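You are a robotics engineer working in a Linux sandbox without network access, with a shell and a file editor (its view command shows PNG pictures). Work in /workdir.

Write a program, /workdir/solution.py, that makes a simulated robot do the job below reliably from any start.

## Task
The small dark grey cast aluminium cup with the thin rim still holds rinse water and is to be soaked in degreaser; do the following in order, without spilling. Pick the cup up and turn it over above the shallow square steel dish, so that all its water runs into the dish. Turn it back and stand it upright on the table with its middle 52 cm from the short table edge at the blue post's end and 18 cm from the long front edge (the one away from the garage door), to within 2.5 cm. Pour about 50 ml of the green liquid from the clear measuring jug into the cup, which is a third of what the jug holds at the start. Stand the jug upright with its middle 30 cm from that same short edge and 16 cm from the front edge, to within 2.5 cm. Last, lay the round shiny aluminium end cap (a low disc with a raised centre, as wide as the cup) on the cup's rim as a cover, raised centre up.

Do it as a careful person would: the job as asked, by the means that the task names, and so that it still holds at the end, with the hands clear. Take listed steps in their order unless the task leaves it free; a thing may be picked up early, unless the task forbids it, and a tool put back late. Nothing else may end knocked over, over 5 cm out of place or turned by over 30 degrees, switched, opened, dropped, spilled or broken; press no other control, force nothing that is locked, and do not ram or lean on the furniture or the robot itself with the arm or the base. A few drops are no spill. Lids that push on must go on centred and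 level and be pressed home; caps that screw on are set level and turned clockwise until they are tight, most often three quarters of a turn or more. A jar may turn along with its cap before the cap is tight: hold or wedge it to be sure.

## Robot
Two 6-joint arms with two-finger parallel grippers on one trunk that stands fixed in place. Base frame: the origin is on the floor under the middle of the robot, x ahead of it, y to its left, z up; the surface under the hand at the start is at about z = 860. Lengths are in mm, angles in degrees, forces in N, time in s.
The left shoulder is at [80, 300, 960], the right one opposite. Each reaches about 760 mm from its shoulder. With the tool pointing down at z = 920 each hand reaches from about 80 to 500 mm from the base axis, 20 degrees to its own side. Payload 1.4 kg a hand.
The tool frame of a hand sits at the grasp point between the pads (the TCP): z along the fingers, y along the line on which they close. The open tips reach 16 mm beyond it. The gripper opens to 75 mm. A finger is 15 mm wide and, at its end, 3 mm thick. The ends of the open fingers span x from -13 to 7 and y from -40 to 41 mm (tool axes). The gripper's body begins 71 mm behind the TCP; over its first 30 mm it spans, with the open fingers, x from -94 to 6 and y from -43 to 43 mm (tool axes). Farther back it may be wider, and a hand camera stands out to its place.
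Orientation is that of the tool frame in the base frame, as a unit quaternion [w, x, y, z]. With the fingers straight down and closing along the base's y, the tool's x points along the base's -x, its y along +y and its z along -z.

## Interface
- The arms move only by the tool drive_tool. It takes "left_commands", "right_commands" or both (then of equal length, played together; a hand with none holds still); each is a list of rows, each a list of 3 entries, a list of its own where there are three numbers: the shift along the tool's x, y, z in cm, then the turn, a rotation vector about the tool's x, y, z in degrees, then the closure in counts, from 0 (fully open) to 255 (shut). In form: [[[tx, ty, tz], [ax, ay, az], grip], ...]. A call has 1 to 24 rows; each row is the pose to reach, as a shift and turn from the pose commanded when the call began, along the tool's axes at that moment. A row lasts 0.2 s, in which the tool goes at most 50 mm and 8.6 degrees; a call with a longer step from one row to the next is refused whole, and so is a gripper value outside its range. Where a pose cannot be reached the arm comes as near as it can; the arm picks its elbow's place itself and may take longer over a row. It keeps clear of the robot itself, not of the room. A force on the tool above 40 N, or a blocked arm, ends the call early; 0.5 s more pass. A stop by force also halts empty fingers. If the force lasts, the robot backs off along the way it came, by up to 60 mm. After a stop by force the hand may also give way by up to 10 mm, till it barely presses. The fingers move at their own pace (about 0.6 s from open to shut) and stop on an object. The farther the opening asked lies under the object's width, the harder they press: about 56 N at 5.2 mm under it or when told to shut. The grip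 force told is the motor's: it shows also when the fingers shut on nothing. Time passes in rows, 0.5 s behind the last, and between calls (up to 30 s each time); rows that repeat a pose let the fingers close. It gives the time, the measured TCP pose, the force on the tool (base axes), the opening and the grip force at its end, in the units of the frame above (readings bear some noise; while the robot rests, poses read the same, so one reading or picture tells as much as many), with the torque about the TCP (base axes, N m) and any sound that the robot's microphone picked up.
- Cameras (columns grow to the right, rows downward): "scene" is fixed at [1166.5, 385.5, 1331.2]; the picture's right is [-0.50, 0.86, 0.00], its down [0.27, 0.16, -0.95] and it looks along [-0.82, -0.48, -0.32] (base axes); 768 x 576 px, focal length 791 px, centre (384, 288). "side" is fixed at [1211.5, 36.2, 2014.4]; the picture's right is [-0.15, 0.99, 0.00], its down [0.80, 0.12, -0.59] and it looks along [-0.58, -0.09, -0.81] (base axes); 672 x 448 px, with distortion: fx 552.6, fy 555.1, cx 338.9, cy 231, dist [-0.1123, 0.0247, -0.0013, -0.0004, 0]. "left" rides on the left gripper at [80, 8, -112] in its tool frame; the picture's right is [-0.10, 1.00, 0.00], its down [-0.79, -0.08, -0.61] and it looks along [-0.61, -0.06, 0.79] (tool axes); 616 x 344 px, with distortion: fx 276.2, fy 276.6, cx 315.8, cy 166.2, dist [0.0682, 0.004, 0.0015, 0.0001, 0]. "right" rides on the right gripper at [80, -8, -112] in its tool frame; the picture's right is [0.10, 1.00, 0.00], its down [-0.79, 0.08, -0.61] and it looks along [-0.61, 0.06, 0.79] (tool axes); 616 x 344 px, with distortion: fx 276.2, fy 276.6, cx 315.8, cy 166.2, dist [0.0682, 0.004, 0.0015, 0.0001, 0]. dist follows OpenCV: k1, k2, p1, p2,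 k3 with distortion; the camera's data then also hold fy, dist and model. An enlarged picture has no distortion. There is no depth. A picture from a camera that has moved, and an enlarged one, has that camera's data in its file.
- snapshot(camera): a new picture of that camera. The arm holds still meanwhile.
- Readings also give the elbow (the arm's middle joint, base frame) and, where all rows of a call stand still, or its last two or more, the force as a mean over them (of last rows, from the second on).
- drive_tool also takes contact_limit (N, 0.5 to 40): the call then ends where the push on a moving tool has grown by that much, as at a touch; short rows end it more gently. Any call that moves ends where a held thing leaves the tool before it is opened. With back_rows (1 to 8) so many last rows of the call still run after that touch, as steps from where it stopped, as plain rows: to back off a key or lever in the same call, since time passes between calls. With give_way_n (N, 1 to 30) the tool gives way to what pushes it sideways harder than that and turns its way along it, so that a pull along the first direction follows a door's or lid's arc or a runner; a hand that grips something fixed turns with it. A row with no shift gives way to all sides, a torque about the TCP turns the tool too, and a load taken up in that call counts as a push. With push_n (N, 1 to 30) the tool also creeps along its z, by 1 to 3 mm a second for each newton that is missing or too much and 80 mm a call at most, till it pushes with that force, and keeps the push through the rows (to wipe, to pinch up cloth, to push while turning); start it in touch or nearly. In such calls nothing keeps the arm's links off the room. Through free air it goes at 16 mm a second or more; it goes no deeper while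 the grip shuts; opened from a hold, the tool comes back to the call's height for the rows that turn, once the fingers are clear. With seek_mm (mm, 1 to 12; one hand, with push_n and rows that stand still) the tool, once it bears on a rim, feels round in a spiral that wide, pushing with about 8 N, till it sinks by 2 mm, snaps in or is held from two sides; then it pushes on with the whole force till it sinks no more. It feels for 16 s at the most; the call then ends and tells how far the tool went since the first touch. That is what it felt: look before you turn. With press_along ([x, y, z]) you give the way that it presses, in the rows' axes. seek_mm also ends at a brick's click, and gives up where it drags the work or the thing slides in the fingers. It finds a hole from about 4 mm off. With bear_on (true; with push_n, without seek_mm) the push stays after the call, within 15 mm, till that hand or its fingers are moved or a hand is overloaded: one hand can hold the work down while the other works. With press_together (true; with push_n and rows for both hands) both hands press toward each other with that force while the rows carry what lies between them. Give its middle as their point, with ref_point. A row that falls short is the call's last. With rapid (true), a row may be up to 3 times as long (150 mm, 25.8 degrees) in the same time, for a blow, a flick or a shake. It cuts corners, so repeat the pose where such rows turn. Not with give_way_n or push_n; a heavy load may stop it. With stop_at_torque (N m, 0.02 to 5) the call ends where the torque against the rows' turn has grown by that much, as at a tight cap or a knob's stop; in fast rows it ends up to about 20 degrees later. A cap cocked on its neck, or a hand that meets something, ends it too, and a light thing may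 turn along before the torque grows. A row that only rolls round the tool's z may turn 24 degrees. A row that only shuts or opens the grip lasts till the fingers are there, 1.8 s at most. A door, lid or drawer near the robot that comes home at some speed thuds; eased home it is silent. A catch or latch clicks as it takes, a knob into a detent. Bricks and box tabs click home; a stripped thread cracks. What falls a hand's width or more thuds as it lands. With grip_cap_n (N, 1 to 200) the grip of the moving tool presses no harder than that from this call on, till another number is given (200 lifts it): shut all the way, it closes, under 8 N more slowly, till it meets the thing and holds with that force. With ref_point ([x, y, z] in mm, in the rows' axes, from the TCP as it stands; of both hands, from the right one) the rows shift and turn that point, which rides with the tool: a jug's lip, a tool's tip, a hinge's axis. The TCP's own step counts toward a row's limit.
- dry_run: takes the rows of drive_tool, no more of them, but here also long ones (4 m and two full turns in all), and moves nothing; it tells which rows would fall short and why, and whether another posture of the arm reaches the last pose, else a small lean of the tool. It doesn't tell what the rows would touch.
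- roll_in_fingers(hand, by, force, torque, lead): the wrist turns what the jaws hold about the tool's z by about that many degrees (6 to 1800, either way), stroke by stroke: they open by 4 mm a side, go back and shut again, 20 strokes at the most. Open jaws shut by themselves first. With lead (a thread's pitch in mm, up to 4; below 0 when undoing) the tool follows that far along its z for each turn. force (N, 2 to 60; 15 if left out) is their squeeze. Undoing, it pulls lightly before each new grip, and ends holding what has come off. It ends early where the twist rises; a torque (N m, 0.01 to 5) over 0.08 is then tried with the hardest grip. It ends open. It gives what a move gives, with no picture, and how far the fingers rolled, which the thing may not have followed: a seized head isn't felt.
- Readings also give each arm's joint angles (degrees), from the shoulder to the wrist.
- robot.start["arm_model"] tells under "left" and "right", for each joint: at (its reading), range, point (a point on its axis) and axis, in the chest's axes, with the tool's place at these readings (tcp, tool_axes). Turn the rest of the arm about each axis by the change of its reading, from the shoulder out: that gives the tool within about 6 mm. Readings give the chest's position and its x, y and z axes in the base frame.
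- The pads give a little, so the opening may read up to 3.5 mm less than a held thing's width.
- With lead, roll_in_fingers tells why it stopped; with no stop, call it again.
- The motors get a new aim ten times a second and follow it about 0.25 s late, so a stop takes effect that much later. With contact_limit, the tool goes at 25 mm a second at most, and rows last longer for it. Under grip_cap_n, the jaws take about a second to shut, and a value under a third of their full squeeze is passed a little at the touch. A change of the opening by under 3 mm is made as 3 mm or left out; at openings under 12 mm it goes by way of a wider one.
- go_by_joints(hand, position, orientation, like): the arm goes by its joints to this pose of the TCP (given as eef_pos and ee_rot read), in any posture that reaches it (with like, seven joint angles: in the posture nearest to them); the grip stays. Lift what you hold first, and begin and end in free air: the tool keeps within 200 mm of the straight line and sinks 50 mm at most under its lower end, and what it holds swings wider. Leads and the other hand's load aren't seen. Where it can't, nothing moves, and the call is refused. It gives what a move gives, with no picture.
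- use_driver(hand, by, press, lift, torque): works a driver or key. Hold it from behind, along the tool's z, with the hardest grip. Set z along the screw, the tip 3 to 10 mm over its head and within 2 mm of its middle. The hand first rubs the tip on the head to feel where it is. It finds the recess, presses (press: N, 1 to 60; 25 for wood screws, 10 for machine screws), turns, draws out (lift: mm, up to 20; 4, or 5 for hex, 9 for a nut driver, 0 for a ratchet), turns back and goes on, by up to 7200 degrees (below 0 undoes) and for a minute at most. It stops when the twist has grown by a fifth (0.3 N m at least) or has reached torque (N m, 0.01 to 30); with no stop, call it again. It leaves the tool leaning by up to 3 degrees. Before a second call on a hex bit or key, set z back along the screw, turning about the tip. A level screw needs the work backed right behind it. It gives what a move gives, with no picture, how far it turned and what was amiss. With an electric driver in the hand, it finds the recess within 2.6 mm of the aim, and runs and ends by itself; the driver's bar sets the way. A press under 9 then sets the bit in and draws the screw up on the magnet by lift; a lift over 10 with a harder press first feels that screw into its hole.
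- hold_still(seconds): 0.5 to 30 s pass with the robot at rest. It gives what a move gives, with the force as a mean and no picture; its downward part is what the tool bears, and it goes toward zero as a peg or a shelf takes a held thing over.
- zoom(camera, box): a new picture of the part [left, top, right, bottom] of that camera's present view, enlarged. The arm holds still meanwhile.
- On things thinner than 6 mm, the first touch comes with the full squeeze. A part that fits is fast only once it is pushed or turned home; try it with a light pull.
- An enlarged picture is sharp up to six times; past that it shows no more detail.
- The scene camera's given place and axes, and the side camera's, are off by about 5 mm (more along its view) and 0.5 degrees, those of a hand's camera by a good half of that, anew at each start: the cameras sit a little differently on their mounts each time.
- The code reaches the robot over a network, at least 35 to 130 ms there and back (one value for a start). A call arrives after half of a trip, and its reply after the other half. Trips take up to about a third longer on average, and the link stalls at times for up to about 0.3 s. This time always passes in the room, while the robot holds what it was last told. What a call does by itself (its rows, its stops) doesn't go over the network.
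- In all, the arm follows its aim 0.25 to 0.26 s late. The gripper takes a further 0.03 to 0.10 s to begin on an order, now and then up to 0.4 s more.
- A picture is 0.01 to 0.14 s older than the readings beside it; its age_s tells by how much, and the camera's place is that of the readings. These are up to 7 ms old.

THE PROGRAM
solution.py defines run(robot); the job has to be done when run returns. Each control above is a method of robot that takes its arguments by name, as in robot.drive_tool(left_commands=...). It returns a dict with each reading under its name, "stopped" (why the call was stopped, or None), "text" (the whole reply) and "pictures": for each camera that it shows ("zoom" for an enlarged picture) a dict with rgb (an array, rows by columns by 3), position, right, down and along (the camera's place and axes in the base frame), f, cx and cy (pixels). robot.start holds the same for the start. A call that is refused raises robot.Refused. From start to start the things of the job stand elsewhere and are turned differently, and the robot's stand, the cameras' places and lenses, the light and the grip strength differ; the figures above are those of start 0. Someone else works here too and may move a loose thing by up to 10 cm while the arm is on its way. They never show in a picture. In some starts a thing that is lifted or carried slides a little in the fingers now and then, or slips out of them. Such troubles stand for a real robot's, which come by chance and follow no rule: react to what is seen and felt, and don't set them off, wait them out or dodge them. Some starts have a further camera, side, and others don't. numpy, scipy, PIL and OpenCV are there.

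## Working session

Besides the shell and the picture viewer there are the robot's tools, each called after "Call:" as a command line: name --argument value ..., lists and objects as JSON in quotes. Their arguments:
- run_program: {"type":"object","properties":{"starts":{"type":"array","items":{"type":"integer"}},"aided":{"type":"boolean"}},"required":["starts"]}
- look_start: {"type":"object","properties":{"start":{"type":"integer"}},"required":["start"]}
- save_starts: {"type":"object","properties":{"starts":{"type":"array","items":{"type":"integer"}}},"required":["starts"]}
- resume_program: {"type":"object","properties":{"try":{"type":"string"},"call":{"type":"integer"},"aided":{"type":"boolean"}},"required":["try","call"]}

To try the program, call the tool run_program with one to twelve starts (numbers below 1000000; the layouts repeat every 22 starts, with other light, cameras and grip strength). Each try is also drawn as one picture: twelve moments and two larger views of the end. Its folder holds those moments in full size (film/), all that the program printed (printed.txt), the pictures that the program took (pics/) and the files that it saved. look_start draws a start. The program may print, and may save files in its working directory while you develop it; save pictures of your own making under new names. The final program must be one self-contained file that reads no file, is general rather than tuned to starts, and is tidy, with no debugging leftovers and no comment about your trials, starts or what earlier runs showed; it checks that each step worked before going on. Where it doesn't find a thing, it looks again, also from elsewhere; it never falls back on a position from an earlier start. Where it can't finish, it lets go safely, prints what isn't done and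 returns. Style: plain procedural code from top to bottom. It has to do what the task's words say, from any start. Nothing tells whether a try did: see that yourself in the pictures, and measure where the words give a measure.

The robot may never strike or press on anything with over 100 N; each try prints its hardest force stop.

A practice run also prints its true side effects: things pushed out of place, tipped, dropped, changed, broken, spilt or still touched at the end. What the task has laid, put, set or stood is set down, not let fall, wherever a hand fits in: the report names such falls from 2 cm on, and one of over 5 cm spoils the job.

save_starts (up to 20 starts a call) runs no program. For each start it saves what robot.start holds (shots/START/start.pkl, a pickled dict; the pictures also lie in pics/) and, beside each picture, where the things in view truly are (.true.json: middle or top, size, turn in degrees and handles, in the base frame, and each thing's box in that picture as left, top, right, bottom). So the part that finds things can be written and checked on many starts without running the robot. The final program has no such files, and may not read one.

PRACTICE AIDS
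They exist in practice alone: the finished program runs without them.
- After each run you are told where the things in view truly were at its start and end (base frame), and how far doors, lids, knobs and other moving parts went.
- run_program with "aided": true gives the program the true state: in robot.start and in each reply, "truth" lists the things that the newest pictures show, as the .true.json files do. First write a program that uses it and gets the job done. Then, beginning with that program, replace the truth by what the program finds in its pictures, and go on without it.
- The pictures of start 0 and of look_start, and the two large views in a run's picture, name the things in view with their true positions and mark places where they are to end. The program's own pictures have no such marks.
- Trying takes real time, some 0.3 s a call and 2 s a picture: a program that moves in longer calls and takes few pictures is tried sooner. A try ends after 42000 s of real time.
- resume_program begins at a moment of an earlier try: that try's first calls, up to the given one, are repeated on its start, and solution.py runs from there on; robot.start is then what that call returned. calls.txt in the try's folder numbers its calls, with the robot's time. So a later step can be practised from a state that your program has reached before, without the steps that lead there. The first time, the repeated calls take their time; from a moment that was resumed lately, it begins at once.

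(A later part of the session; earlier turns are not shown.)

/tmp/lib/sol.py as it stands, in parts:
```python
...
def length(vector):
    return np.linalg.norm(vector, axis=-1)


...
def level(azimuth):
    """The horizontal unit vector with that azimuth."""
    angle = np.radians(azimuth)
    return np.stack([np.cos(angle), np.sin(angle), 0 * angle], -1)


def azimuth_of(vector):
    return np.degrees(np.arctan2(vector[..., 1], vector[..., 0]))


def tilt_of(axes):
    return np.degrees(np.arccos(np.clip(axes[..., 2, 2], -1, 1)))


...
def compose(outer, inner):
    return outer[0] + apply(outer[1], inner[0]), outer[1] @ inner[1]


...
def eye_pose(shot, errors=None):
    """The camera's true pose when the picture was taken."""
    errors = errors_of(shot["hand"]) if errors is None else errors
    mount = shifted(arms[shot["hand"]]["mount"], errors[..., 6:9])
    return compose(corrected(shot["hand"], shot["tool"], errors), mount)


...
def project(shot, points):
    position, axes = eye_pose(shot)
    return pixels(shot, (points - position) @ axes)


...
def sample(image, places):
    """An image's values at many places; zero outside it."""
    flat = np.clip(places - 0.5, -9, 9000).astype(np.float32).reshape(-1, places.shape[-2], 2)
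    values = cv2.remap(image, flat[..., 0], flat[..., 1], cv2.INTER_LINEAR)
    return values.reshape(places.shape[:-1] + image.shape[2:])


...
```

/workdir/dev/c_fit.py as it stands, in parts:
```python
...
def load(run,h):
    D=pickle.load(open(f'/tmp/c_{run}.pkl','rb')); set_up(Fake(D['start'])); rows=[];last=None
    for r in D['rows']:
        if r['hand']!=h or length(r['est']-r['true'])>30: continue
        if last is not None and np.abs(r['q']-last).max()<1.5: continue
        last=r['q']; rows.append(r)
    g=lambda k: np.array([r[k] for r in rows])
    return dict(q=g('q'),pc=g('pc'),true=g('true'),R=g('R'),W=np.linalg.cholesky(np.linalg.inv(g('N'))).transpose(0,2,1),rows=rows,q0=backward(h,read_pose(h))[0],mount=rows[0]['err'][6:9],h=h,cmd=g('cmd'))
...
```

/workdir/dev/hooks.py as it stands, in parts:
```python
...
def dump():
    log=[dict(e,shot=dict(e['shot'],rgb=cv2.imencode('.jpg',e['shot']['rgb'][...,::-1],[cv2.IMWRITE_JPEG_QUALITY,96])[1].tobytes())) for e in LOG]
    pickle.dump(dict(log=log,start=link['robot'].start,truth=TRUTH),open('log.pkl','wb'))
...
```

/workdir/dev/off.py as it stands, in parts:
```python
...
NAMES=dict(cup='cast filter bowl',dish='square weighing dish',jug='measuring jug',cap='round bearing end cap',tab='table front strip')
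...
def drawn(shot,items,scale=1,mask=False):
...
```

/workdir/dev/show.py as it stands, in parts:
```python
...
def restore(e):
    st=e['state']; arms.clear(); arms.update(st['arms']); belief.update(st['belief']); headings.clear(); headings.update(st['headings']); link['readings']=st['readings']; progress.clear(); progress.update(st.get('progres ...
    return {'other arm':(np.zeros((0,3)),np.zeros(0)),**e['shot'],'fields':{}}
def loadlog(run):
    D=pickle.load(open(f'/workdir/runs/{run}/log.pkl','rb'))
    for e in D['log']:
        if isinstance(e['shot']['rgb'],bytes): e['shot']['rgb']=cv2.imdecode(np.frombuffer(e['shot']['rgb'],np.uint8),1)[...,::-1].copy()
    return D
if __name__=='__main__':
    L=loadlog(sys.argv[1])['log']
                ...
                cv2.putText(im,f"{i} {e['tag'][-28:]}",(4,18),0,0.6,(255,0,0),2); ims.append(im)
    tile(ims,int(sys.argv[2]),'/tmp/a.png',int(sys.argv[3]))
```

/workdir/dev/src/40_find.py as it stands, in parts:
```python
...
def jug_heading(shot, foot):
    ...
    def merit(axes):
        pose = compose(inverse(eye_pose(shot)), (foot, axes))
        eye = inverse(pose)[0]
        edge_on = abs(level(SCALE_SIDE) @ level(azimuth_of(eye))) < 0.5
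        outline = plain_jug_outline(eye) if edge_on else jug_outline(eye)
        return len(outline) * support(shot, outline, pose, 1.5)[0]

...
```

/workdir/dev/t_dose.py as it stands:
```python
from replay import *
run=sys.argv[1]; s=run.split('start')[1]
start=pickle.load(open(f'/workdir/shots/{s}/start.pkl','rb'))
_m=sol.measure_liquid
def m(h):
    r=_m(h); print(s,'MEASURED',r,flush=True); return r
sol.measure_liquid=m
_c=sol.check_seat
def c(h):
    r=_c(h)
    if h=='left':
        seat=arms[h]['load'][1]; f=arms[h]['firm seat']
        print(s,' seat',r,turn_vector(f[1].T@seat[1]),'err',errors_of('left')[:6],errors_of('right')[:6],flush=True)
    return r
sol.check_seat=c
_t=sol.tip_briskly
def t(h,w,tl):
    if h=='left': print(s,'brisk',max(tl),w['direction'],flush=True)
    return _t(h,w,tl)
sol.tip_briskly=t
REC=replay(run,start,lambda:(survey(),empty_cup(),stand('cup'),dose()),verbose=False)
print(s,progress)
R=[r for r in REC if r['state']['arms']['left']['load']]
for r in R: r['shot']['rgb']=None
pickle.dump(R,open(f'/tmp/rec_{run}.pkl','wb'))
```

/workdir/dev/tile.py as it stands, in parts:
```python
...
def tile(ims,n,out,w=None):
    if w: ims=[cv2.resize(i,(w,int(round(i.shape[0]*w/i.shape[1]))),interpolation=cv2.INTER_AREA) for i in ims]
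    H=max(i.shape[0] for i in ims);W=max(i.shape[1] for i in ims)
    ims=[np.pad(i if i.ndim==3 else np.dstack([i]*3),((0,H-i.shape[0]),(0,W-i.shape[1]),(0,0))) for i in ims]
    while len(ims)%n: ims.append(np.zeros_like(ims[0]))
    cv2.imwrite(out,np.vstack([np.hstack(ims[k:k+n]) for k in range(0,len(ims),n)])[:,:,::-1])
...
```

```bash
cd /workdir/dev; cat > t_tongue.py <<'EOF'
from show import *
import re,glob
R0,SL,ZF=0.987*48.2,0.0685,3.5
def volume(t,h):
    z=np.linspace(ZF,h,200); r=R0+SL*z; rh=R0+SL*h
    x=np.clip((rh-(h-z)/np.tan(np.radians(t)))/r,-1,1)
    return np.trapezoid(r*r*(np.arccos(x)-x*np.sqrt(1-x*x)),z)/1000
def solve(f,lo,hi):
    from scipy.optimize import brentq
    return brentq(f,lo,hi)
def shore(axes,h,ang):
    up=axes[2]; low=azimuth_of(-up); s=length(up[:2]); c=up[2]
    k=-s*(R0+SL*h)+c*h; ca=np.cos(np.radians(ang))
    z=(k[...,None]+s*R0*ca)/(c-s*SL*ca)
    return (R0+SL*z)[...,None]*level(low+ang)+z[...,None]*Z
def tongue(k,pose):
    H=np.arange(40.0,135,0.5); ang=np.arange(-35.0,36,2)
    im=np.log(cv2.GaussianBlur(k['rgb'].astype(np.float32),(0,0),1)+8)
    P=pose[0]+shore(pose[1],H,ang)@pose[1].T
    w=sample(im,project(k,P))@[-0.5,1,-0.5]
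    g=np.median(w,axis=1); st=np.convolve(g,np.repeat([-1,0,1],[5,1,5])/5,'valid')
    return H[5:-5][st.argmax()],st.max()
def one(k,pose,before,ims=None,label=''):
    t=tilt_of(pose[1]); h,q=tongue(k,pose); V=volume(t,h)
    tl=solve(lambda a: volume(a,h)-(150-before),5,88)
    if ims is not None:
        im=drawn(k,[(jug_outline,pose)])
        for u,v in project(k,pose[0]+shore(pose[1],np.array(h),np.arange(-80.0,81,4))@pose[1].T): cv2.circle(im,(int(u),int(v)),1,(0,0,255),-1)
        cv2.putText(im,label,(4,18),0,0.6,(255,0,0),2); ims.append(im)
    return t,h,q,V,tl
if __name__=='__main__':
  ims=[]; OUT=[]
  for run in sorted(glob.glob('/workdir/runs/029*')+glob.glob('/workdir/runs/03[02]*')):
    run=run.split('/')[-1]; txt=open(f'/workdir/runs/{run}/dev.txt').read()
    M=[(int(a),float(b)) for a,b in re.findall(r'\[(\d+) \S+\] MEASURED (\d\S+)',txt)]
    B=[(int(a),float(b)) for a,b in re.findall(r'\[(\d+) \S+\] brisk (\S+) left',txt)]
    if not M: continue
    L=loadlog(run)['log']; before=0
    for (cm,ml),(cb,tilt) in zip(M,B):
        E=[e for e in L if e['call']<cb and e['box'] is not None and any(f[0]=='jug_outline' for f in e.get('fits',[]))][-3:]
        o=[]
        for e in E:
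            k=restore(e); f=e['fits']; f=f[-1] if len(f)>1 and f[-1][2]>f[0][2]+0.07 else f[0]
            pose=compose(eye_pose(k),f[1]); r=one(k,pose,before,ims if e is E[-1] else None,run)
            tt=e['state']['truth'].get(NAMES['jug'],{}).get('tilt')
            o.append(f'| t {r[0]:.1f} ({tt}) h {r[1]:.1f} q {r[2]:.2f} V {r[3]:.0f} d {r[4]-r[0]:+.1f}')
        onset=tilt-(before+(ml-before)/0.72)/9.2
        print(run,f'ml {ml:.0f} onset {onset:.2f}',*o); before=ml
  tile(ims[:12],3,'/tmp/a.png',600)
EOF
python t_tongue.py
```

```text
029_start10 ml 57 onset 67.10 | t 49.5 (49) h 77.5 q 0.02 V 149 d -0.1 | t 57.1 (58) h 84.5 q 0.07 V 122 d -3.6 | t 58.1 (58) h 87.0 q 0.06 V 124 d -3.3
029_start12 ml 58 onset 66.91 | t 49.5 (49) h 47.0 q 0.05 V 42 d -24.6 | t 57.4 (58) h 86.5 q 0.06 V 128 d -2.8 | t 58.4 (59) h 63.0 q 0.10 V 54 d -19.3
029_start15 ml 54 onset 67.47 | t 49.9 (50) h 76.5 q 0.04 V 142 d -1.1 | t 57.0 (58) h 85.5 q 0.05 V 127 d -3.0 | t 58.0 (59) h 87.5 q 0.06 V 127 d -3.0
029_start16 ml 50 onset 68.03 | t 48.4 (49) h 73.5 q 0.04 V 138 d -1.6 | t 59.6 (59) h 88.5 q 0.07 V 118 d -4.0 | t 57.7 (58) h 52.5 q 0.10 V 35 d -27.7
029_start3 ml 52 onset 67.84 | t 50.9 (50) h 78.0 q 0.05 V 141 d -1.2 | t 58.1 (58) h 86.0 q 0.06 V 121 d -3.8 | t 57.8 (57) h 85.5 q 0.06 V 121 d -3.8
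029_start9 ml 50 onset 68.03 | t 50.0 (50) h 76.5 q 0.04 V 141 d -1.2 | t 58.1 (58) h 84.5 q 0.07 V 116 d -4.6 | t 58.2 (58) h 85.5 q 0.07 V 118 d -4.2
030_start24 ml 54 onset 66.97 | t 47.5 (50) h 72.5 q 0.03 V 140 d -1.4 | t 60.7 (61) h 92.0 q 0.05 V 122 d -3.4 | t 57.4 (58) h 87.0 q 0.06 V 130 d -2.6
030_start26 ml 46 onset 68.27 | t 50.1 (50) h 76.5 q 0.05 V 140 d -1.4 | t 57.9 (57) h 84.0 q 0.05 V 115 d -4.7 | t 57.1 (57) h 85.0 q 0.06 V 124 d -3.3
030_start27 ml 53 onset 67.16 | t 50.3 (50) h 78.5 q 0.02 V 148 d -0.3 | t 57.2 (58) h 42.5 q 0.05 V 21 d -36.6 | t 58.3 (59) h 43.5 q 0.07 V 21 d -36.7
030_start30 ml 52 onset 67.34 | t 49.7 (50) h 76.5 q 0.05 V 143 d -0.9 | t 58.3 (58) h 87.5 q 0.06 V 124 d -3.3 | t 58.0 (58) h 87.0 q 0.05 V 125 d -3.2
030_start33 ml 48 onset 67.90 | t 49.1 (50) h 76.0 q 0.03 V 145 d -0.7 | t 57.5 (58) h 86.5 q 0.06 V 127 d -2.9 | t 58.4 (59) h 87.0 q 0.07 V 122 d -3.5
030_start35 ml 48 onset 67.90 | t 48.7 (49) h 75.5 q 0.03 V 146 d -0.6 | t 56.7 (57) h 50.0 q 0.07 V 33 d -29.0 | t 58.0 (58) h 54.0 q 0.08 V 37 d -26.7
030_start38 ml 42 onset 68.83 | t 49.2 (49) h 76.5 q 0.04 V 147 d -0.4 | t 57.7 (58) h 50.5 q 0.08 V 32 d -29.5 | t 58.7 (58) h 48.5 q 0.08 V 27 d -32.3
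030_start38 ml 54 onset 67.89 | t 49.7 (50) h 66.5 q 0.04 V 101 d -1.3 | t 57.6 (58) h 46.0 q 0.06 V 25 d -27.4 | t 58.2 (59) h 81.5 q 0.04 V 105 d -0.5
030_start39 ml 48 onset 67.90 | t 49.7 (50) h 76.5 q 0.04 V 143 d -0.9 | t 57.9 (58) h 86.5 q 0.06 V 124 d -3.3 | t 58.3 (58) h 87.0 q 0.06 V 122 d -3.5
030_start40 ml 47 onset 68.08 | t 49.6 (49) h 76.5 q 0.05 V 144 d -0.8 | t 58.7 (58) h 87.5 q 0.05 V 121 d -3.7 | t 57.3 (57) h 85.0 q 0.06 V 123 d -3.6
030_start41 ml 44 onset 68.46 | t 51.3 (50) h 76.0 q 0.04 V 130 d -2.8 | t 55.9 (57) h 80.5 q 0.06 V 116 d -4.7 | t 59.2 (59) h 87.5 q 0.06 V 118 d -4.2
030_start42 ml 53 onset 67.16 | t 49.6 (51) h 77.5 q 0.03 V 149 d -0.2 | t 58.3 (59) h 88.0 q 0.06 V 126 d -3.0 | t 57.6 (59) h 86.5 q 0.06 V 126 d -3.1
030_start9 ml 49 onset 67.71 | t 50.4 (50) h 79.0 q 0.03 V 149 d -0.1 | t 57.4 (58) h 86.0 q 0.06 V 125 d -3.2 | t 58.1 (59) h 87.5 q 0.06 V 126 d -3.0
032_start28 ml 47 onset 68.08 | t 49.9 (50) h 43.0 q 0.06 V 33 d -28.8 | t 57.3 (58) h 85.0 q 0.07 V 123 d -3.5 | t 58.7 (59) h 88.0 q 0.06 V 123 d -3.4
032_start31 ml 46 onset 68.27 | t 50.7 (51) h 78.0 q 0.03 V 143 d -1.0 | t 57.5 (58) h 85.5 q 0.07 V 124 d -3.4 | t 58.8 (59) h 87.0 q 0.07 V 119 d -4.0
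032_start53 ml 46 onset 68.27 | t 50.4 (50) h 78.5 q 0.03 V 147 d -0.4 | t 57.7 (58) h 86.0 q 0.05 V 124 d -3.4 | t 58.1 (58) h 85.5 q 0.05 V 119 d -4.1
032_start9 ml 53 onset 67.16 | t 49.1 (49) h 76.5 q 0.03 V 148 d -0.3 | t 57.8 (58) h 87.0 q 0.06 V 127 d -3.0 | t 57.6 (59) h 86.5 q 0.07 V 126 d -3.1
```

View /tmp/a.png

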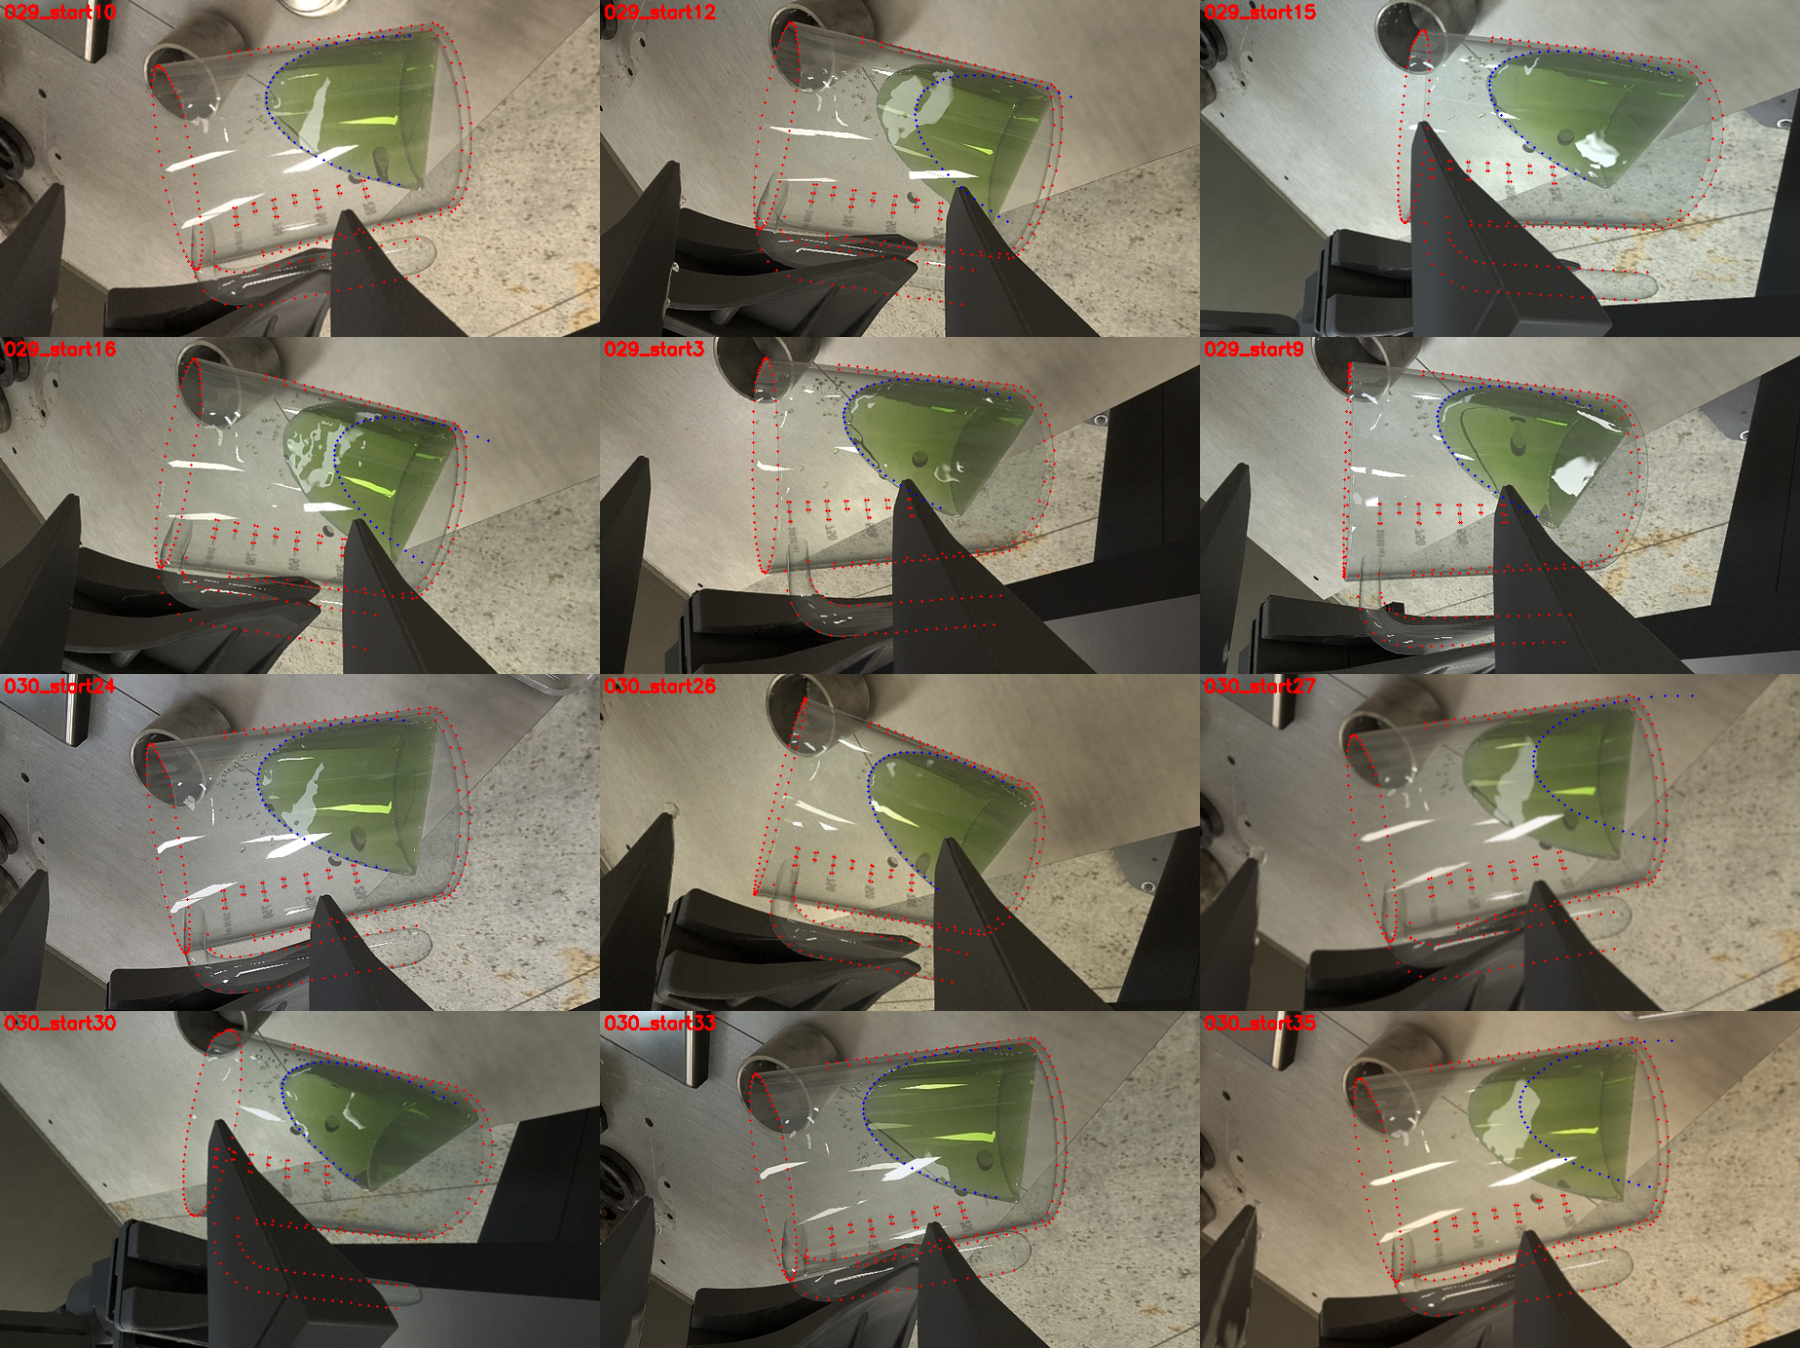

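```bash
cd /workdir/dev; (for s in 115 114 112 113 116 118 119 120 121 122 123 117; do echo 035_start$s; done; for s in 100 102 103 104 105 106 107 108 109 110 111; do echo 033_start$s; done; echo 034_start101) | OMP_NUM_THREADS=1 OPENBLAS_NUM_THREADS=1 xargs -P2 -I{} sh -c 'python t_dose.py {} > /tmp/d_{}.txt 2>&1'; grep -h -E "MEASURED|brisk|TROUBLE|Error" /tmp/d_0*.txt
```

```text
Still running in the background as job /tmp/bash_jobs.1000/23336ccd7b07 (pid 6659).
```

```bash
cat /tmp/bash_jobs.1000/23336ccd7b07/stdout; ls /tmp/rec_*
```

```text
100 brisk 74.9963768115942 36.14330164730325
100 MEASURED 57.880703049738344
102 brisk 74.9963768115942 35.997137794817114
102 MEASURED 48.028668488080754
103 brisk 74.9963768115942 25.252617263551656
103 MEASURED 51.72318144870235
104 brisk 74.9963768115942 34.27830338008769
104 MEASURED 44.33415552745916
105 brisk 74.9963768115942 28.771255954039454
105 MEASURED 46.797164167873554
106 brisk 74.9963768115942 31.689223823377088
106 MEASURED 46.797164167873554
107 brisk 74.9963768115942 31.97731991223033
107 MEASURED 51.72318144870235
108 brisk 74.9963768115942 26.078874405696965
108 MEASURED 54.18619008911675
109 brisk 74.9963768115942 29.247282746443776
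109 MEASURED 55.41769440932394
110 brisk 74.9963768115942 25.762348676187116
110 MEASURED 50.491677128495155
111 brisk 74.9963768115942 34.03566568844929
111 MEASURED 43.10265120725196
TROUBLE the cup is not where it was
AssertionError: ('/workdir/runs/034_start101/pics/092_zoom.png', 'right')
112 brisk 74.9963768115942 29.045367912465387
112 MEASURED 55.41769440932394
113 brisk 74.9963768115942 26.614518456466506
113 MEASURED 50.491677128495155
114 brisk 74.9963768115942 31.625208709128106
114 MEASURED 43.10265120725196
114 brisk 73.91373889714939 31.625208709128106
114 MEASURED 49.260172808287955
115 brisk 74.9963768115942 29.27683766855677
115 MEASURED 30.78760800517997
115 brisk 76.29345739030339 29.27683766855677
115 MEASURED 66.50123329118874
116 brisk 74.9963768115942 35.79095707542136
116 MEASURED 41.87114688704476
116 brisk 74.15171074646479 35.79095707542136
116 MEASURED 54.18619008911675
TROUBLE the jug does not sit well in the fingers
118 brisk 74.9963768115942 26.596107101748714
118 MEASURED 51.72318144870235
119 brisk 74.9963768115942 26.035909421789093
119 MEASURED 54.18619008911675
120 brisk 74.9963768115942 29.750484020050482
120 MEASURED 51.72318144870235
121 brisk 74.9963768115942 25.818272665905752
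121 MEASURED 49.260172808287955
TROUBLE the jug has not come up well with the fingers
123 brisk 74.9963768115942 34.044391930240806
123 MEASURED 57.880703049738344
/tmp/rec_033_start100.pkl
/tmp/rec_033_start102.pkl
/tmp/rec_033_start103.pkl
/tmp/rec_033_start104.pkl
/tmp/rec_033_start105.pkl
/tmp/rec_033_start106.pkl
/tmp/rec_033_start107.pkl
/tmp/rec_033_start108.pkl
/tmp/rec_033_start109.pkl
/tmp/rec_033_start110.pkl
/tmp/rec_033_start111.pkl
/tmp/rec_035_start112.pkl
/tmp/rec_035_start113.pkl
/tmp/rec_035_start114.pkl
/tmp/rec_035_start115.pkl
/tmp/rec_035_start116.pkl
/tmp/rec_035_start117.pkl
/tmp/rec_035_start118.pkl
/tmp/rec_035_start119.pkl
/tmp/rec_035_start120.pkl
/tmp/rec_035_start121.pkl
/tmp/rec_035_start122.pkl
/tmp/rec_035_start123.pkl
```

```bash
cd /workdir/dev; cat > t_gather.py <<'EOF'
from show import *
import re,glob
P=[]
for run in sorted(glob.glob('/workdir/runs/029*')+glob.glob('/workdir/runs/03[02]*')):
    run=run.split('/')[-1]; txt=open(f'/workdir/runs/{run}/dev.txt').read()
    M=[(int(a),float(b)) for a,b in re.findall(r'\[(\d+) \S+\] MEASURED (\d\S+)',txt)]
    B=[(int(a),float(b)) for a,b in re.findall(r'\[(\d+) \S+\] brisk (\S+) left',txt)]
    if not M: continue
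    L=loadlog(run)['log']; before=0
    for (cm,ml),(cb,tilt) in zip(M,B):
        E=[e for e in L if e['call']<cb and e['box'] is not None and any(f[0]=='jug_outline' for f in e.get('fits',[]))][-3:]
        V=[]
        for e in E:
            k=restore(e); V.append(dict(shot=e['shot'],state=e['state'],fits=[(compose(eye_pose(k),f[1]),f[2],f[3]) for f in e['fits']]))
        P.append(dict(run=run,ml=ml,before=before,tilt=tilt,views=V)); before=ml
for f in sorted(glob.glob('/tmp/rec_0*.pkl')):
    run=f[9:-4]; txt=open(f'/tmp/d_{run}.txt').read(); R=pickle.load(open(f,'rb'))
    M=[float(x) for x in re.findall(r'MEASURED (\d\S+)',txt)]; B=[float(x) for x in re.findall(r'brisk (\S+)',txt)]
    if run.startswith('033'): B=[b+0.15 for b in B]
    ends=[i for i in range(1,len(R)) if R[i]['shape']=='cup_outline' and R[i-1]['shape']=='jug_outline' and tilt_of(R[i-1]['result'][0][1])>45]
    before=0
    for i,ml,tilt in zip(ends,M,B):
        V=[]
        for j in (i-8,i-5,i-2):
            k=dict(R[j]['shot']); k['rgb']=cv2.imread(f"/workdir/runs/{run}/pics/{k['file']}_zoom.png")[...,::-1].copy()
            V.append(dict(shot=k,state=R[j]['state'],fits=[R[j]['result'],R[j+1]['result']]))
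        P.append(dict(run=run,ml=ml,before=before,tilt=tilt,views=V)); before=ml
pickle.dump(P,open('/tmp/pours.pkl','wb')); print(len(P))
EOF
python t_gather.py; grep -n "^ONSET" ../runs/033_start100/solution.py
cat > t_t2.py <<'EOF'
from t_tongue import *
import t_tongue
def tongue(k,pose):
    H=np.arange(55.0,120,0.5); ang=np.arange(-35.0,36,1)
    im=np.log(cv2.GaussianBlur(k['rgb'].astype(np.float32),(0,0),1)+8)
    P=pose[0]+shore(pose[1],H,ang)@pose[1].T
    w=sample(im,project(k,P))@[-0.5,1,-0.5]
    g=np.median(w,axis=1); st=np.convolve(g,np.repeat([-1,0,1],[5,1,5])/5,'valid')
    pk=(st==maximum_filter(st,9))&(st>max(0.02,0.35*st.max()))
    return (H[5:-5][pk][-1],st[pk][-1]) if pk.any() else (60,0)
P=pickle.load(open('/tmp/pours.pkl','rb')); ims=[]; D=[]
for p in P:
    o=[]; row=[]
    for e in p['views']:
        k=restore(e); f=e['fits']; f=f[-1] if f[-1][1]>f[0][1]+0.07 else f[0]; pose=f[0]
        t=tilt_of(pose[1]); h,q=tongue(k,pose); row+=[t,h]
        o.append(f"| t {t:.1f} ({tilt_of(e['fits'][-1][0][1]):.1f}) q {f[1]:.2f} ({e['fits'][-1][1]:.2f}) h {h:.1f} s {q:.2f} spin {azimuth_of(-pose[1][2]):+.0f}")
    onset=p['tilt']-(p['before']+(p['ml']-p['before'])/0.72)/9.2
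    print(p['run'].ljust(12),f"ml {p['ml']:.0f} onset {onset:.2f}",*o); D.append([p['before'],p['ml'],onset]+row)
    if p['run'][-3:] in('115','116','114','123','100','111'):
        im=drawn(k,[(jug_outline,pose)])
        for u,v in project(k,pose[0]+shore(pose[1],np.array(h),np.arange(-80.0,81,4))@pose[1].T): cv2.circle(im,(int(u),int(v)),1,(0,0,255),-1)
        cv2.putText(im,p['run'],(4,18),0,0.6,(255,0,0),2); ims.append(im)
tile(ims,3,'/tmp/a.png',616); np.save('/tmp/D.npy',D)
EOF
python t_t2.py
```

```text
47
96:ONSET = 67.9
029_start10  ml 57 onset 67.10 | t 49.5 (49.3) q 0.43 (0.42) h 77.5 s 0.02 spin -1 | t 57.1 (48.0) q 0.42 (0.32) h 84.5 s 0.07 spin -1 | t 58.1 (49.2) q 0.40 (0.33) h 87.0 s 0.06 spin +2
029_start12  ml 58 onset 66.91 | t 49.5 (48.5) q 0.44 (0.43) h 77.0 s 0.04 spin +2 | t 57.4 (58.6) q 0.42 (0.40) h 86.5 s 0.06 spin -1 | t 58.4 (59.8) q 0.42 (0.42) h 88.5 s 0.06 spin +0
029_start15  ml 54 onset 67.47 | t 49.9 (49.6) q 0.46 (0.46) h 76.5 s 0.04 spin +3 | t 57.0 (56.0) q 0.48 (0.44) h 85.5 s 0.05 spin -1 | t 58.0 (57.9) q 0.49 (0.48) h 87.5 s 0.06 spin -0
029_start16  ml 50 onset 68.03 | t 48.4 (48.4) q 0.39 (0.44) h 73.5 s 0.04 spin -0 | t 59.6 (48.9) q 0.40 (0.28) h 88.5 s 0.07 spin -1 | t 57.7 (58.3) q 0.41 (0.43) h 86.0 s 0.07 spin +1
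029_start3   ml 52 onset 67.84 | t 50.9 (50.1) q 0.46 (0.47) h 78.0 s 0.05 spin +0 | t 58.1 (58.1) q 0.46 (0.46) h 86.0 s 0.06 spin -1 | t 57.8 (57.9) q 0.48 (0.48) h 85.0 s 0.06 spin -0
029_start9   ml 50 onset 68.03 | t 50.0 (50.2) q 0.41 (0.42) h 76.5 s 0.05 spin -1 | t 58.1 (58.3) q 0.48 (0.47) h 84.5 s 0.07 spin -1 | t 58.2 (58.3) q 0.47 (0.47) h 85.5 s 0.07 spin +0
030_start24  ml 54 onset 66.97 | t 47.5 (48.4) q 0.39 (0.40) h 72.5 s 0.03 spin -1 | t 60.7 (60.2) q 0.42 (0.43) h 92.5 s 0.05 spin -2 | t 57.4 (50.1) q 0.43 (0.32) h 87.0 s 0.06 spin +1
030_start26  ml 46 onset 68.27 | t 50.1 (50.5) q 0.44 (0.42) h 76.5 s 0.05 spin -0 | t 57.9 (58.6) q 0.45 (0.47) h 84.0 s 0.05 spin +1 | t 57.1 (58.4) q 0.47 (0.45) h 85.0 s 0.06 spin -1
030_start27  ml 53 onset 67.16 | t 50.3 (50.5) q 0.39 (0.42) h 78.5 s 0.02 spin +1 | t 57.2 (49.7) q 0.40 (0.27) h 86.0 s 0.04 spin -1 | t 58.3 (50.2) q 0.39 (0.30) h 87.0 s 0.06 spin +1
030_start30  ml 52 onset 67.34 | t 49.7 (50.0) q 0.43 (0.46) h 76.5 s 0.05 spin -2 | t 58.3 (58.4) q 0.41 (0.45) h 87.0 s 0.06 spin +1 | t 58.0 (58.0) q 0.44 (0.46) h 87.5 s 0.05 spin -1
030_start33  ml 48 onset 67.90 | t 49.1 (48.2) q 0.41 (0.42) h 76.0 s 0.03 spin +1 | t 57.5 (58.0) q 0.42 (0.45) h 86.5 s 0.06 spin +0 | t 58.4 (58.4) q 0.47 (0.47) h 87.0 s 0.07 spin -6
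030_start35  ml 48 onset 67.90 | t 48.7 (48.2) q 0.44 (0.43) h 75.5 s 0.03 spin -3 | t 56.7 (48.5) q 0.42 (0.34) h 85.5 s 0.05 spin -0 | t 58.0 (49.5) q 0.43 (0.35) h 86.5 s 0.06 spin +0
030_start38  ml 42 onset 68.83 | t 49.2 (50.0) q 0.41 (0.38) h 76.5 s 0.04 spin +1 | t 57.7 (57.4) q 0.40 (0.45) h 86.5 s 0.06 spin -1 | t 58.7 (57.5) q 0.38 (0.43) h 87.0 s 0.07 spin +1
030_start38  ml 54 onset 67.89 | t 49.7 (48.4) q 0.43 (0.35) h 66.5 s 0.04 spin -1 | t 57.6 (57.8) q 0.43 (0.46) h 80.0 s 0.03 spin -3 | t 58.2 (58.6) q 0.42 (0.40) h 81.5 s 0.04 spin +1
030_start39  ml 48 onset 67.90 | t 49.7 (49.9) q 0.40 (0.41) h 76.5 s 0.04 spin +3 | t 57.9 (58.7) q 0.43 (0.44) h 86.5 s 0.06 spin -1 | t 58.3 (58.3) q 0.45 (0.44) h 87.0 s 0.06 spin -2
030_start40  ml 47 onset 68.08 | t 49.6 (48.3) q 0.41 (0.41) h 76.5 s 0.05 spin -0 | t 58.7 (58.5) q 0.50 (0.53) h 87.5 s 0.05 spin +2 | t 57.3 (57.4) q 0.45 (0.48) h 85.0 s 0.06 spin -0
030_start41  ml 44 onset 68.46 | t 51.3 (51.3) q 0.43 (0.43) h 76.0 s 0.04 spin -1 | t 55.9 (55.5) q 0.43 (0.44) h 80.5 s 0.06 spin -0 | t 59.2 (59.0) q 0.43 (0.44) h 87.5 s 0.06 spin +1
030_start42  ml 53 onset 67.16 | t 49.6 (50.6) q 0.37 (0.41) h 77.5 s 0.03 spin +0 | t 58.3 (58.6) q 0.38 (0.44) h 88.0 s 0.06 spin +0 | t 57.6 (58.1) q 0.39 (0.45) h 86.5 s 0.06 spin -0
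030_start9   ml 49 onset 67.71 | t 50.4 (50.4) q 0.42 (0.42) h 79.0 s 0.03 spin +0 | t 57.4 (49.0) q 0.42 (0.34) h 86.0 s 0.06 spin -1 | t 58.1 (49.2) q 0.41 (0.34) h 87.5 s 0.06 spin -1
032_start28  ml 47 onset 68.08 | t 49.9 (50.2) q 0.37 (0.40) h 77.5 s 0.04 spin -1 | t 57.3 (58.2) q 0.37 (0.37) h 85.0 s 0.07 spin +0 | t 58.7 (59.7) q 0.36 (0.36) h 88.0 s 0.06 spin +1
032_start31  ml 46 onset 68.27 | t 50.7 (50.3) q 0.40 (0.42) h 77.5 s 0.03 spin -3 | t 57.5 (49.7) q 0.45 (0.33) h 85.5 s 0.07 spin +2 | t 58.8 (49.3) q 0.40 (0.36) h 87.0 s 0.07 spin -2
032_start53  ml 46 onset 68.27 | t 50.4 (50.3) q 0.39 (0.40) h 78.5 s 0.03 spin +0 | t 57.7 (49.7) q 0.40 (0.31) h 86.0 s 0.05 spin -1 | t 58.1 (50.2) q 0.37 (0.32) h 85.5 s 0.05 spin -0
032_start9   ml 53 onset 67.16 | t 49.1 (49.1) q 0.44 (0.44) h 76.5 s 0.03 spin +1 | t 57.8 (49.0) q 0.42 (0.35) h 87.0 s 0.06 spin -1 | t 57.6 (49.7) q 0.42 (0.32) h 86.5 s 0.07 spin -0
033_start100 ml 58 onset 66.41 | t 48.0 (50.7) q 0.40 (0.41) h 77.5 s 0.04 spin -2 | t 58.1 (57.7) q 0.44 (0.38) h 88.0 s 0.06 spin -1 | t 57.6 (58.2) q 0.40 (0.42) h 88.0 s 0.07 spin -1
033_start102 ml 48 onset 67.90 | t 50.4 (48.8) q 0.39 (0.39) h 76.5 s 0.04 spin -3 | t 57.1 (48.9) q 0.42 (0.32) h 85.0 s 0.07 spin +1 | t 58.3 (57.2) q 0.39 (0.42) h 86.0 s 0.05 spin -2
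033_start103 ml 52 onset 67.34 | t 50.1 (51.1) q 0.34 (0.39) h 78.5 s 0.03 spin +1 | t 57.4 (53.5) q 0.37 (0.28) h 85.5 s 0.07 spin +0 | t 57.9 (49.6) q 0.39 (0.27) h 87.0 s 0.06 spin -1
033_start104 ml 44 onset 68.45 | t 50.1 (48.7) q 0.44 (0.41) h 76.5 s 0.04 spin -1 | t 58.5 (49.7) q 0.42 (0.35) h 86.5 s 0.06 spin -1 | t 58.1 (58.7) q 0.45 (0.43) h 87.0 s 0.07 spin +0
033_start105 ml 47 onset 68.08 | t 50.5 (50.5) q 0.47 (0.47) h 76.5 s 0.05 spin -4 | t 58.1 (58.2) q 0.46 (0.46) h 85.0 s 0.06 spin -2 | t 57.9 (58.0) q 0.48 (0.48) h 85.0 s 0.07 spin -1
033_start106 ml 47 onset 68.08 | t 50.5 (49.5) q 0.44 (0.44) h 77.5 s 0.06 spin -1 | t 58.6 (58.7) q 0.50 (0.42) h 84.0 s 0.07 spin -1 | t 58.4 (60.1) q 0.49 (0.45) h 86.0 s 0.07 spin -0
033_start107 ml 52 onset 67.34 | t 50.1 (50.8) q 0.42 (0.43) h 78.0 s 0.05 spin +1 | t 58.5 (58.3) q 0.38 (0.41) h 87.5 s 0.08 spin +0 | t 52.9 (58.8) q 0.35 (0.41) h 82.5 s 0.07 spin -3
033_start108 ml 54 onset 66.97 | t 49.6 (50.4) q 0.37 (0.41) h 78.5 s 0.03 spin +2 | t 57.0 (57.5) q 0.38 (0.43) h 86.0 s 0.06 spin -1 | t 57.2 (58.1) q 0.38 (0.42) h 86.5 s 0.07 spin -1
033_start109 ml 55 onset 66.78 | t 49.9 (47.8) q 0.40 (0.35) h 78.5 s 0.03 spin +2 | t 57.4 (48.5) q 0.38 (0.32) h 83.5 s 0.06 spin -3 | t 57.3 (50.4) q 0.39 (0.35) h 87.5 s 0.07 spin +1
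033_start110 ml 50 onset 67.52 | t 49.9 (50.4) q 0.38 (0.40) h 77.5 s 0.04 spin -0 | t 57.4 (52.4) q 0.40 (0.29) h 86.0 s 0.07 spin -2 | t 56.9 (52.9) q 0.35 (0.30) h 86.5 s 0.07 spin -3
033_start111 ml 43 onset 68.64 | t 50.0 (52.2) q 0.36 (0.36) h 76.5 s 0.05 spin +0 | t 58.2 (58.1) q 0.37 (0.33) h 87.0 s 0.06 spin +0 | t 58.1 (58.1) q 0.37 (0.37) h 85.5 s 0.06 spin +0
035_start112 ml 55 onset 66.63 | t 50.5 (50.1) q 0.39 (0.41) h 77.0 s 0.03 spin -3 | t 57.1 (51.4) q 0.38 (0.30) h 87.0 s 0.06 spin -1 | t 57.7 (51.6) q 0.38 (0.31) h 87.5 s 0.06 spin +1
035_start113 ml 50 onset 67.37 | t 50.3 (51.0) q 0.34 (0.36) h 78.0 s 0.04 spin -0 | t 57.8 (57.7) q 0.38 (0.38) h 86.0 s 0.06 spin -1 | t 58.4 (58.3) q 0.36 (0.38) h 87.5 s 0.05 spin -1
035_start114 ml 43 onset 68.49 | t 49.0 (50.5) q 0.36 (0.37) h 74.0 s 0.04 spin -1 | t 57.5 (57.2) q 0.40 (0.44) h 83.5 s 0.06 spin -2 | t 57.8 (58.3) q 0.39 (0.40) h 85.0 s 0.06 spin -0
035_start114 ml 49 onset 68.30 | t 50.4 (50.3) q 0.33 (0.32) h 65.0 s 0.04 spin -6 | t 56.8 (56.8) q 0.37 (0.36) h 74.0 s 0.04 spin +0 | t 58.0 (58.2) q 0.38 (0.36) h 76.5 s 0.04 spin -1
035_start115 ml 31 onset 70.35 | t 50.1 (48.7) q 0.39 (0.45) h 74.5 s 0.03 spin -5 | t 57.4 (56.3) q 0.35 (0.36) h 88.5 s 0.03 spin -2 | t 57.0 (54.9) q 0.40 (0.45) h 86.5 s 0.03 spin +2
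035_start115 ml 67 onset 67.56 | t 50.4 (48.8) q 0.44 (0.44) h 71.0 s 0.04 spin -2 | t 58.1 (57.9) q 0.44 (0.45) h 77.0 s 0.07 spin +1 | t 57.9 (50.3) q 0.42 (0.34) h 77.5 s 0.07 spin -2
035_start116 ml 42 onset 68.68 | t 50.2 (50.7) q 0.46 (0.45) h 78.0 s 0.05 spin -0 | t 57.2 (56.8) q 0.44 (0.45) h 90.5 s 0.04 spin +0 | t 58.3 (58.6) q 0.43 (0.42) h 87.0 s 0.08 spin +0
035_start116 ml 54 onset 67.74 | t 50.2 (50.2) q 0.45 (0.43) h 66.5 s 0.05 spin -0 | t 57.4 (49.7) q 0.43 (0.34) h 79.5 s 0.04 spin -1 | t 59.9 (51.6) q 0.40 (0.35) h 75.5 s 0.06 spin -2
035_start118 ml 52 onset 67.19 | t 50.6 (51.2) q 0.36 (0.40) h 79.0 s 0.04 spin -1 | t 57.7 (57.8) q 0.39 (0.42) h 86.5 s 0.07 spin +0 | t 58.5 (58.5) q 0.40 (0.42) h 86.0 s 0.07 spin -1
035_start119 ml 54 onset 66.82 | t 50.6 (51.1) q 0.36 (0.42) h 77.5 s 0.03 spin -2 | t 57.4 (50.2) q 0.36 (0.32) h 86.5 s 0.06 spin +1 | t 58.3 (49.5) q 0.39 (0.29) h 87.5 s 0.06 spin -1
035_start120 ml 52 onset 67.19 | t 50.8 (50.6) q 0.40 (0.43) h 79.0 s 0.03 spin +2 | t 56.3 (56.3) q 0.44 (0.47) h 84.5 s 0.07 spin -1 | t 58.4 (58.4) q 0.47 (0.47) h 88.5 s 0.05 spin -7
035_start121 ml 49 onset 67.56 | t 49.5 (49.2) q 0.41 (0.41) h 77.0 s 0.05 spin -1 | t 58.4 (58.4) q 0.46 (0.46) h 87.0 s 0.07 spin -1 | t 57.5 (57.5) q 0.48 (0.48) h 85.5 s 0.06 spin -1
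035_start123 ml 58 onset 66.26 | t 50.5 (48.7) q 0.40 (0.42) h 77.0 s 0.04 spin +1 | t 59.4 (49.6) q 0.36 (0.33) h 90.0 s 0.07 spin -2 | t 58.3 (48.9) q 0.43 (0.37) h 88.0 s 0.07 spin +1
```

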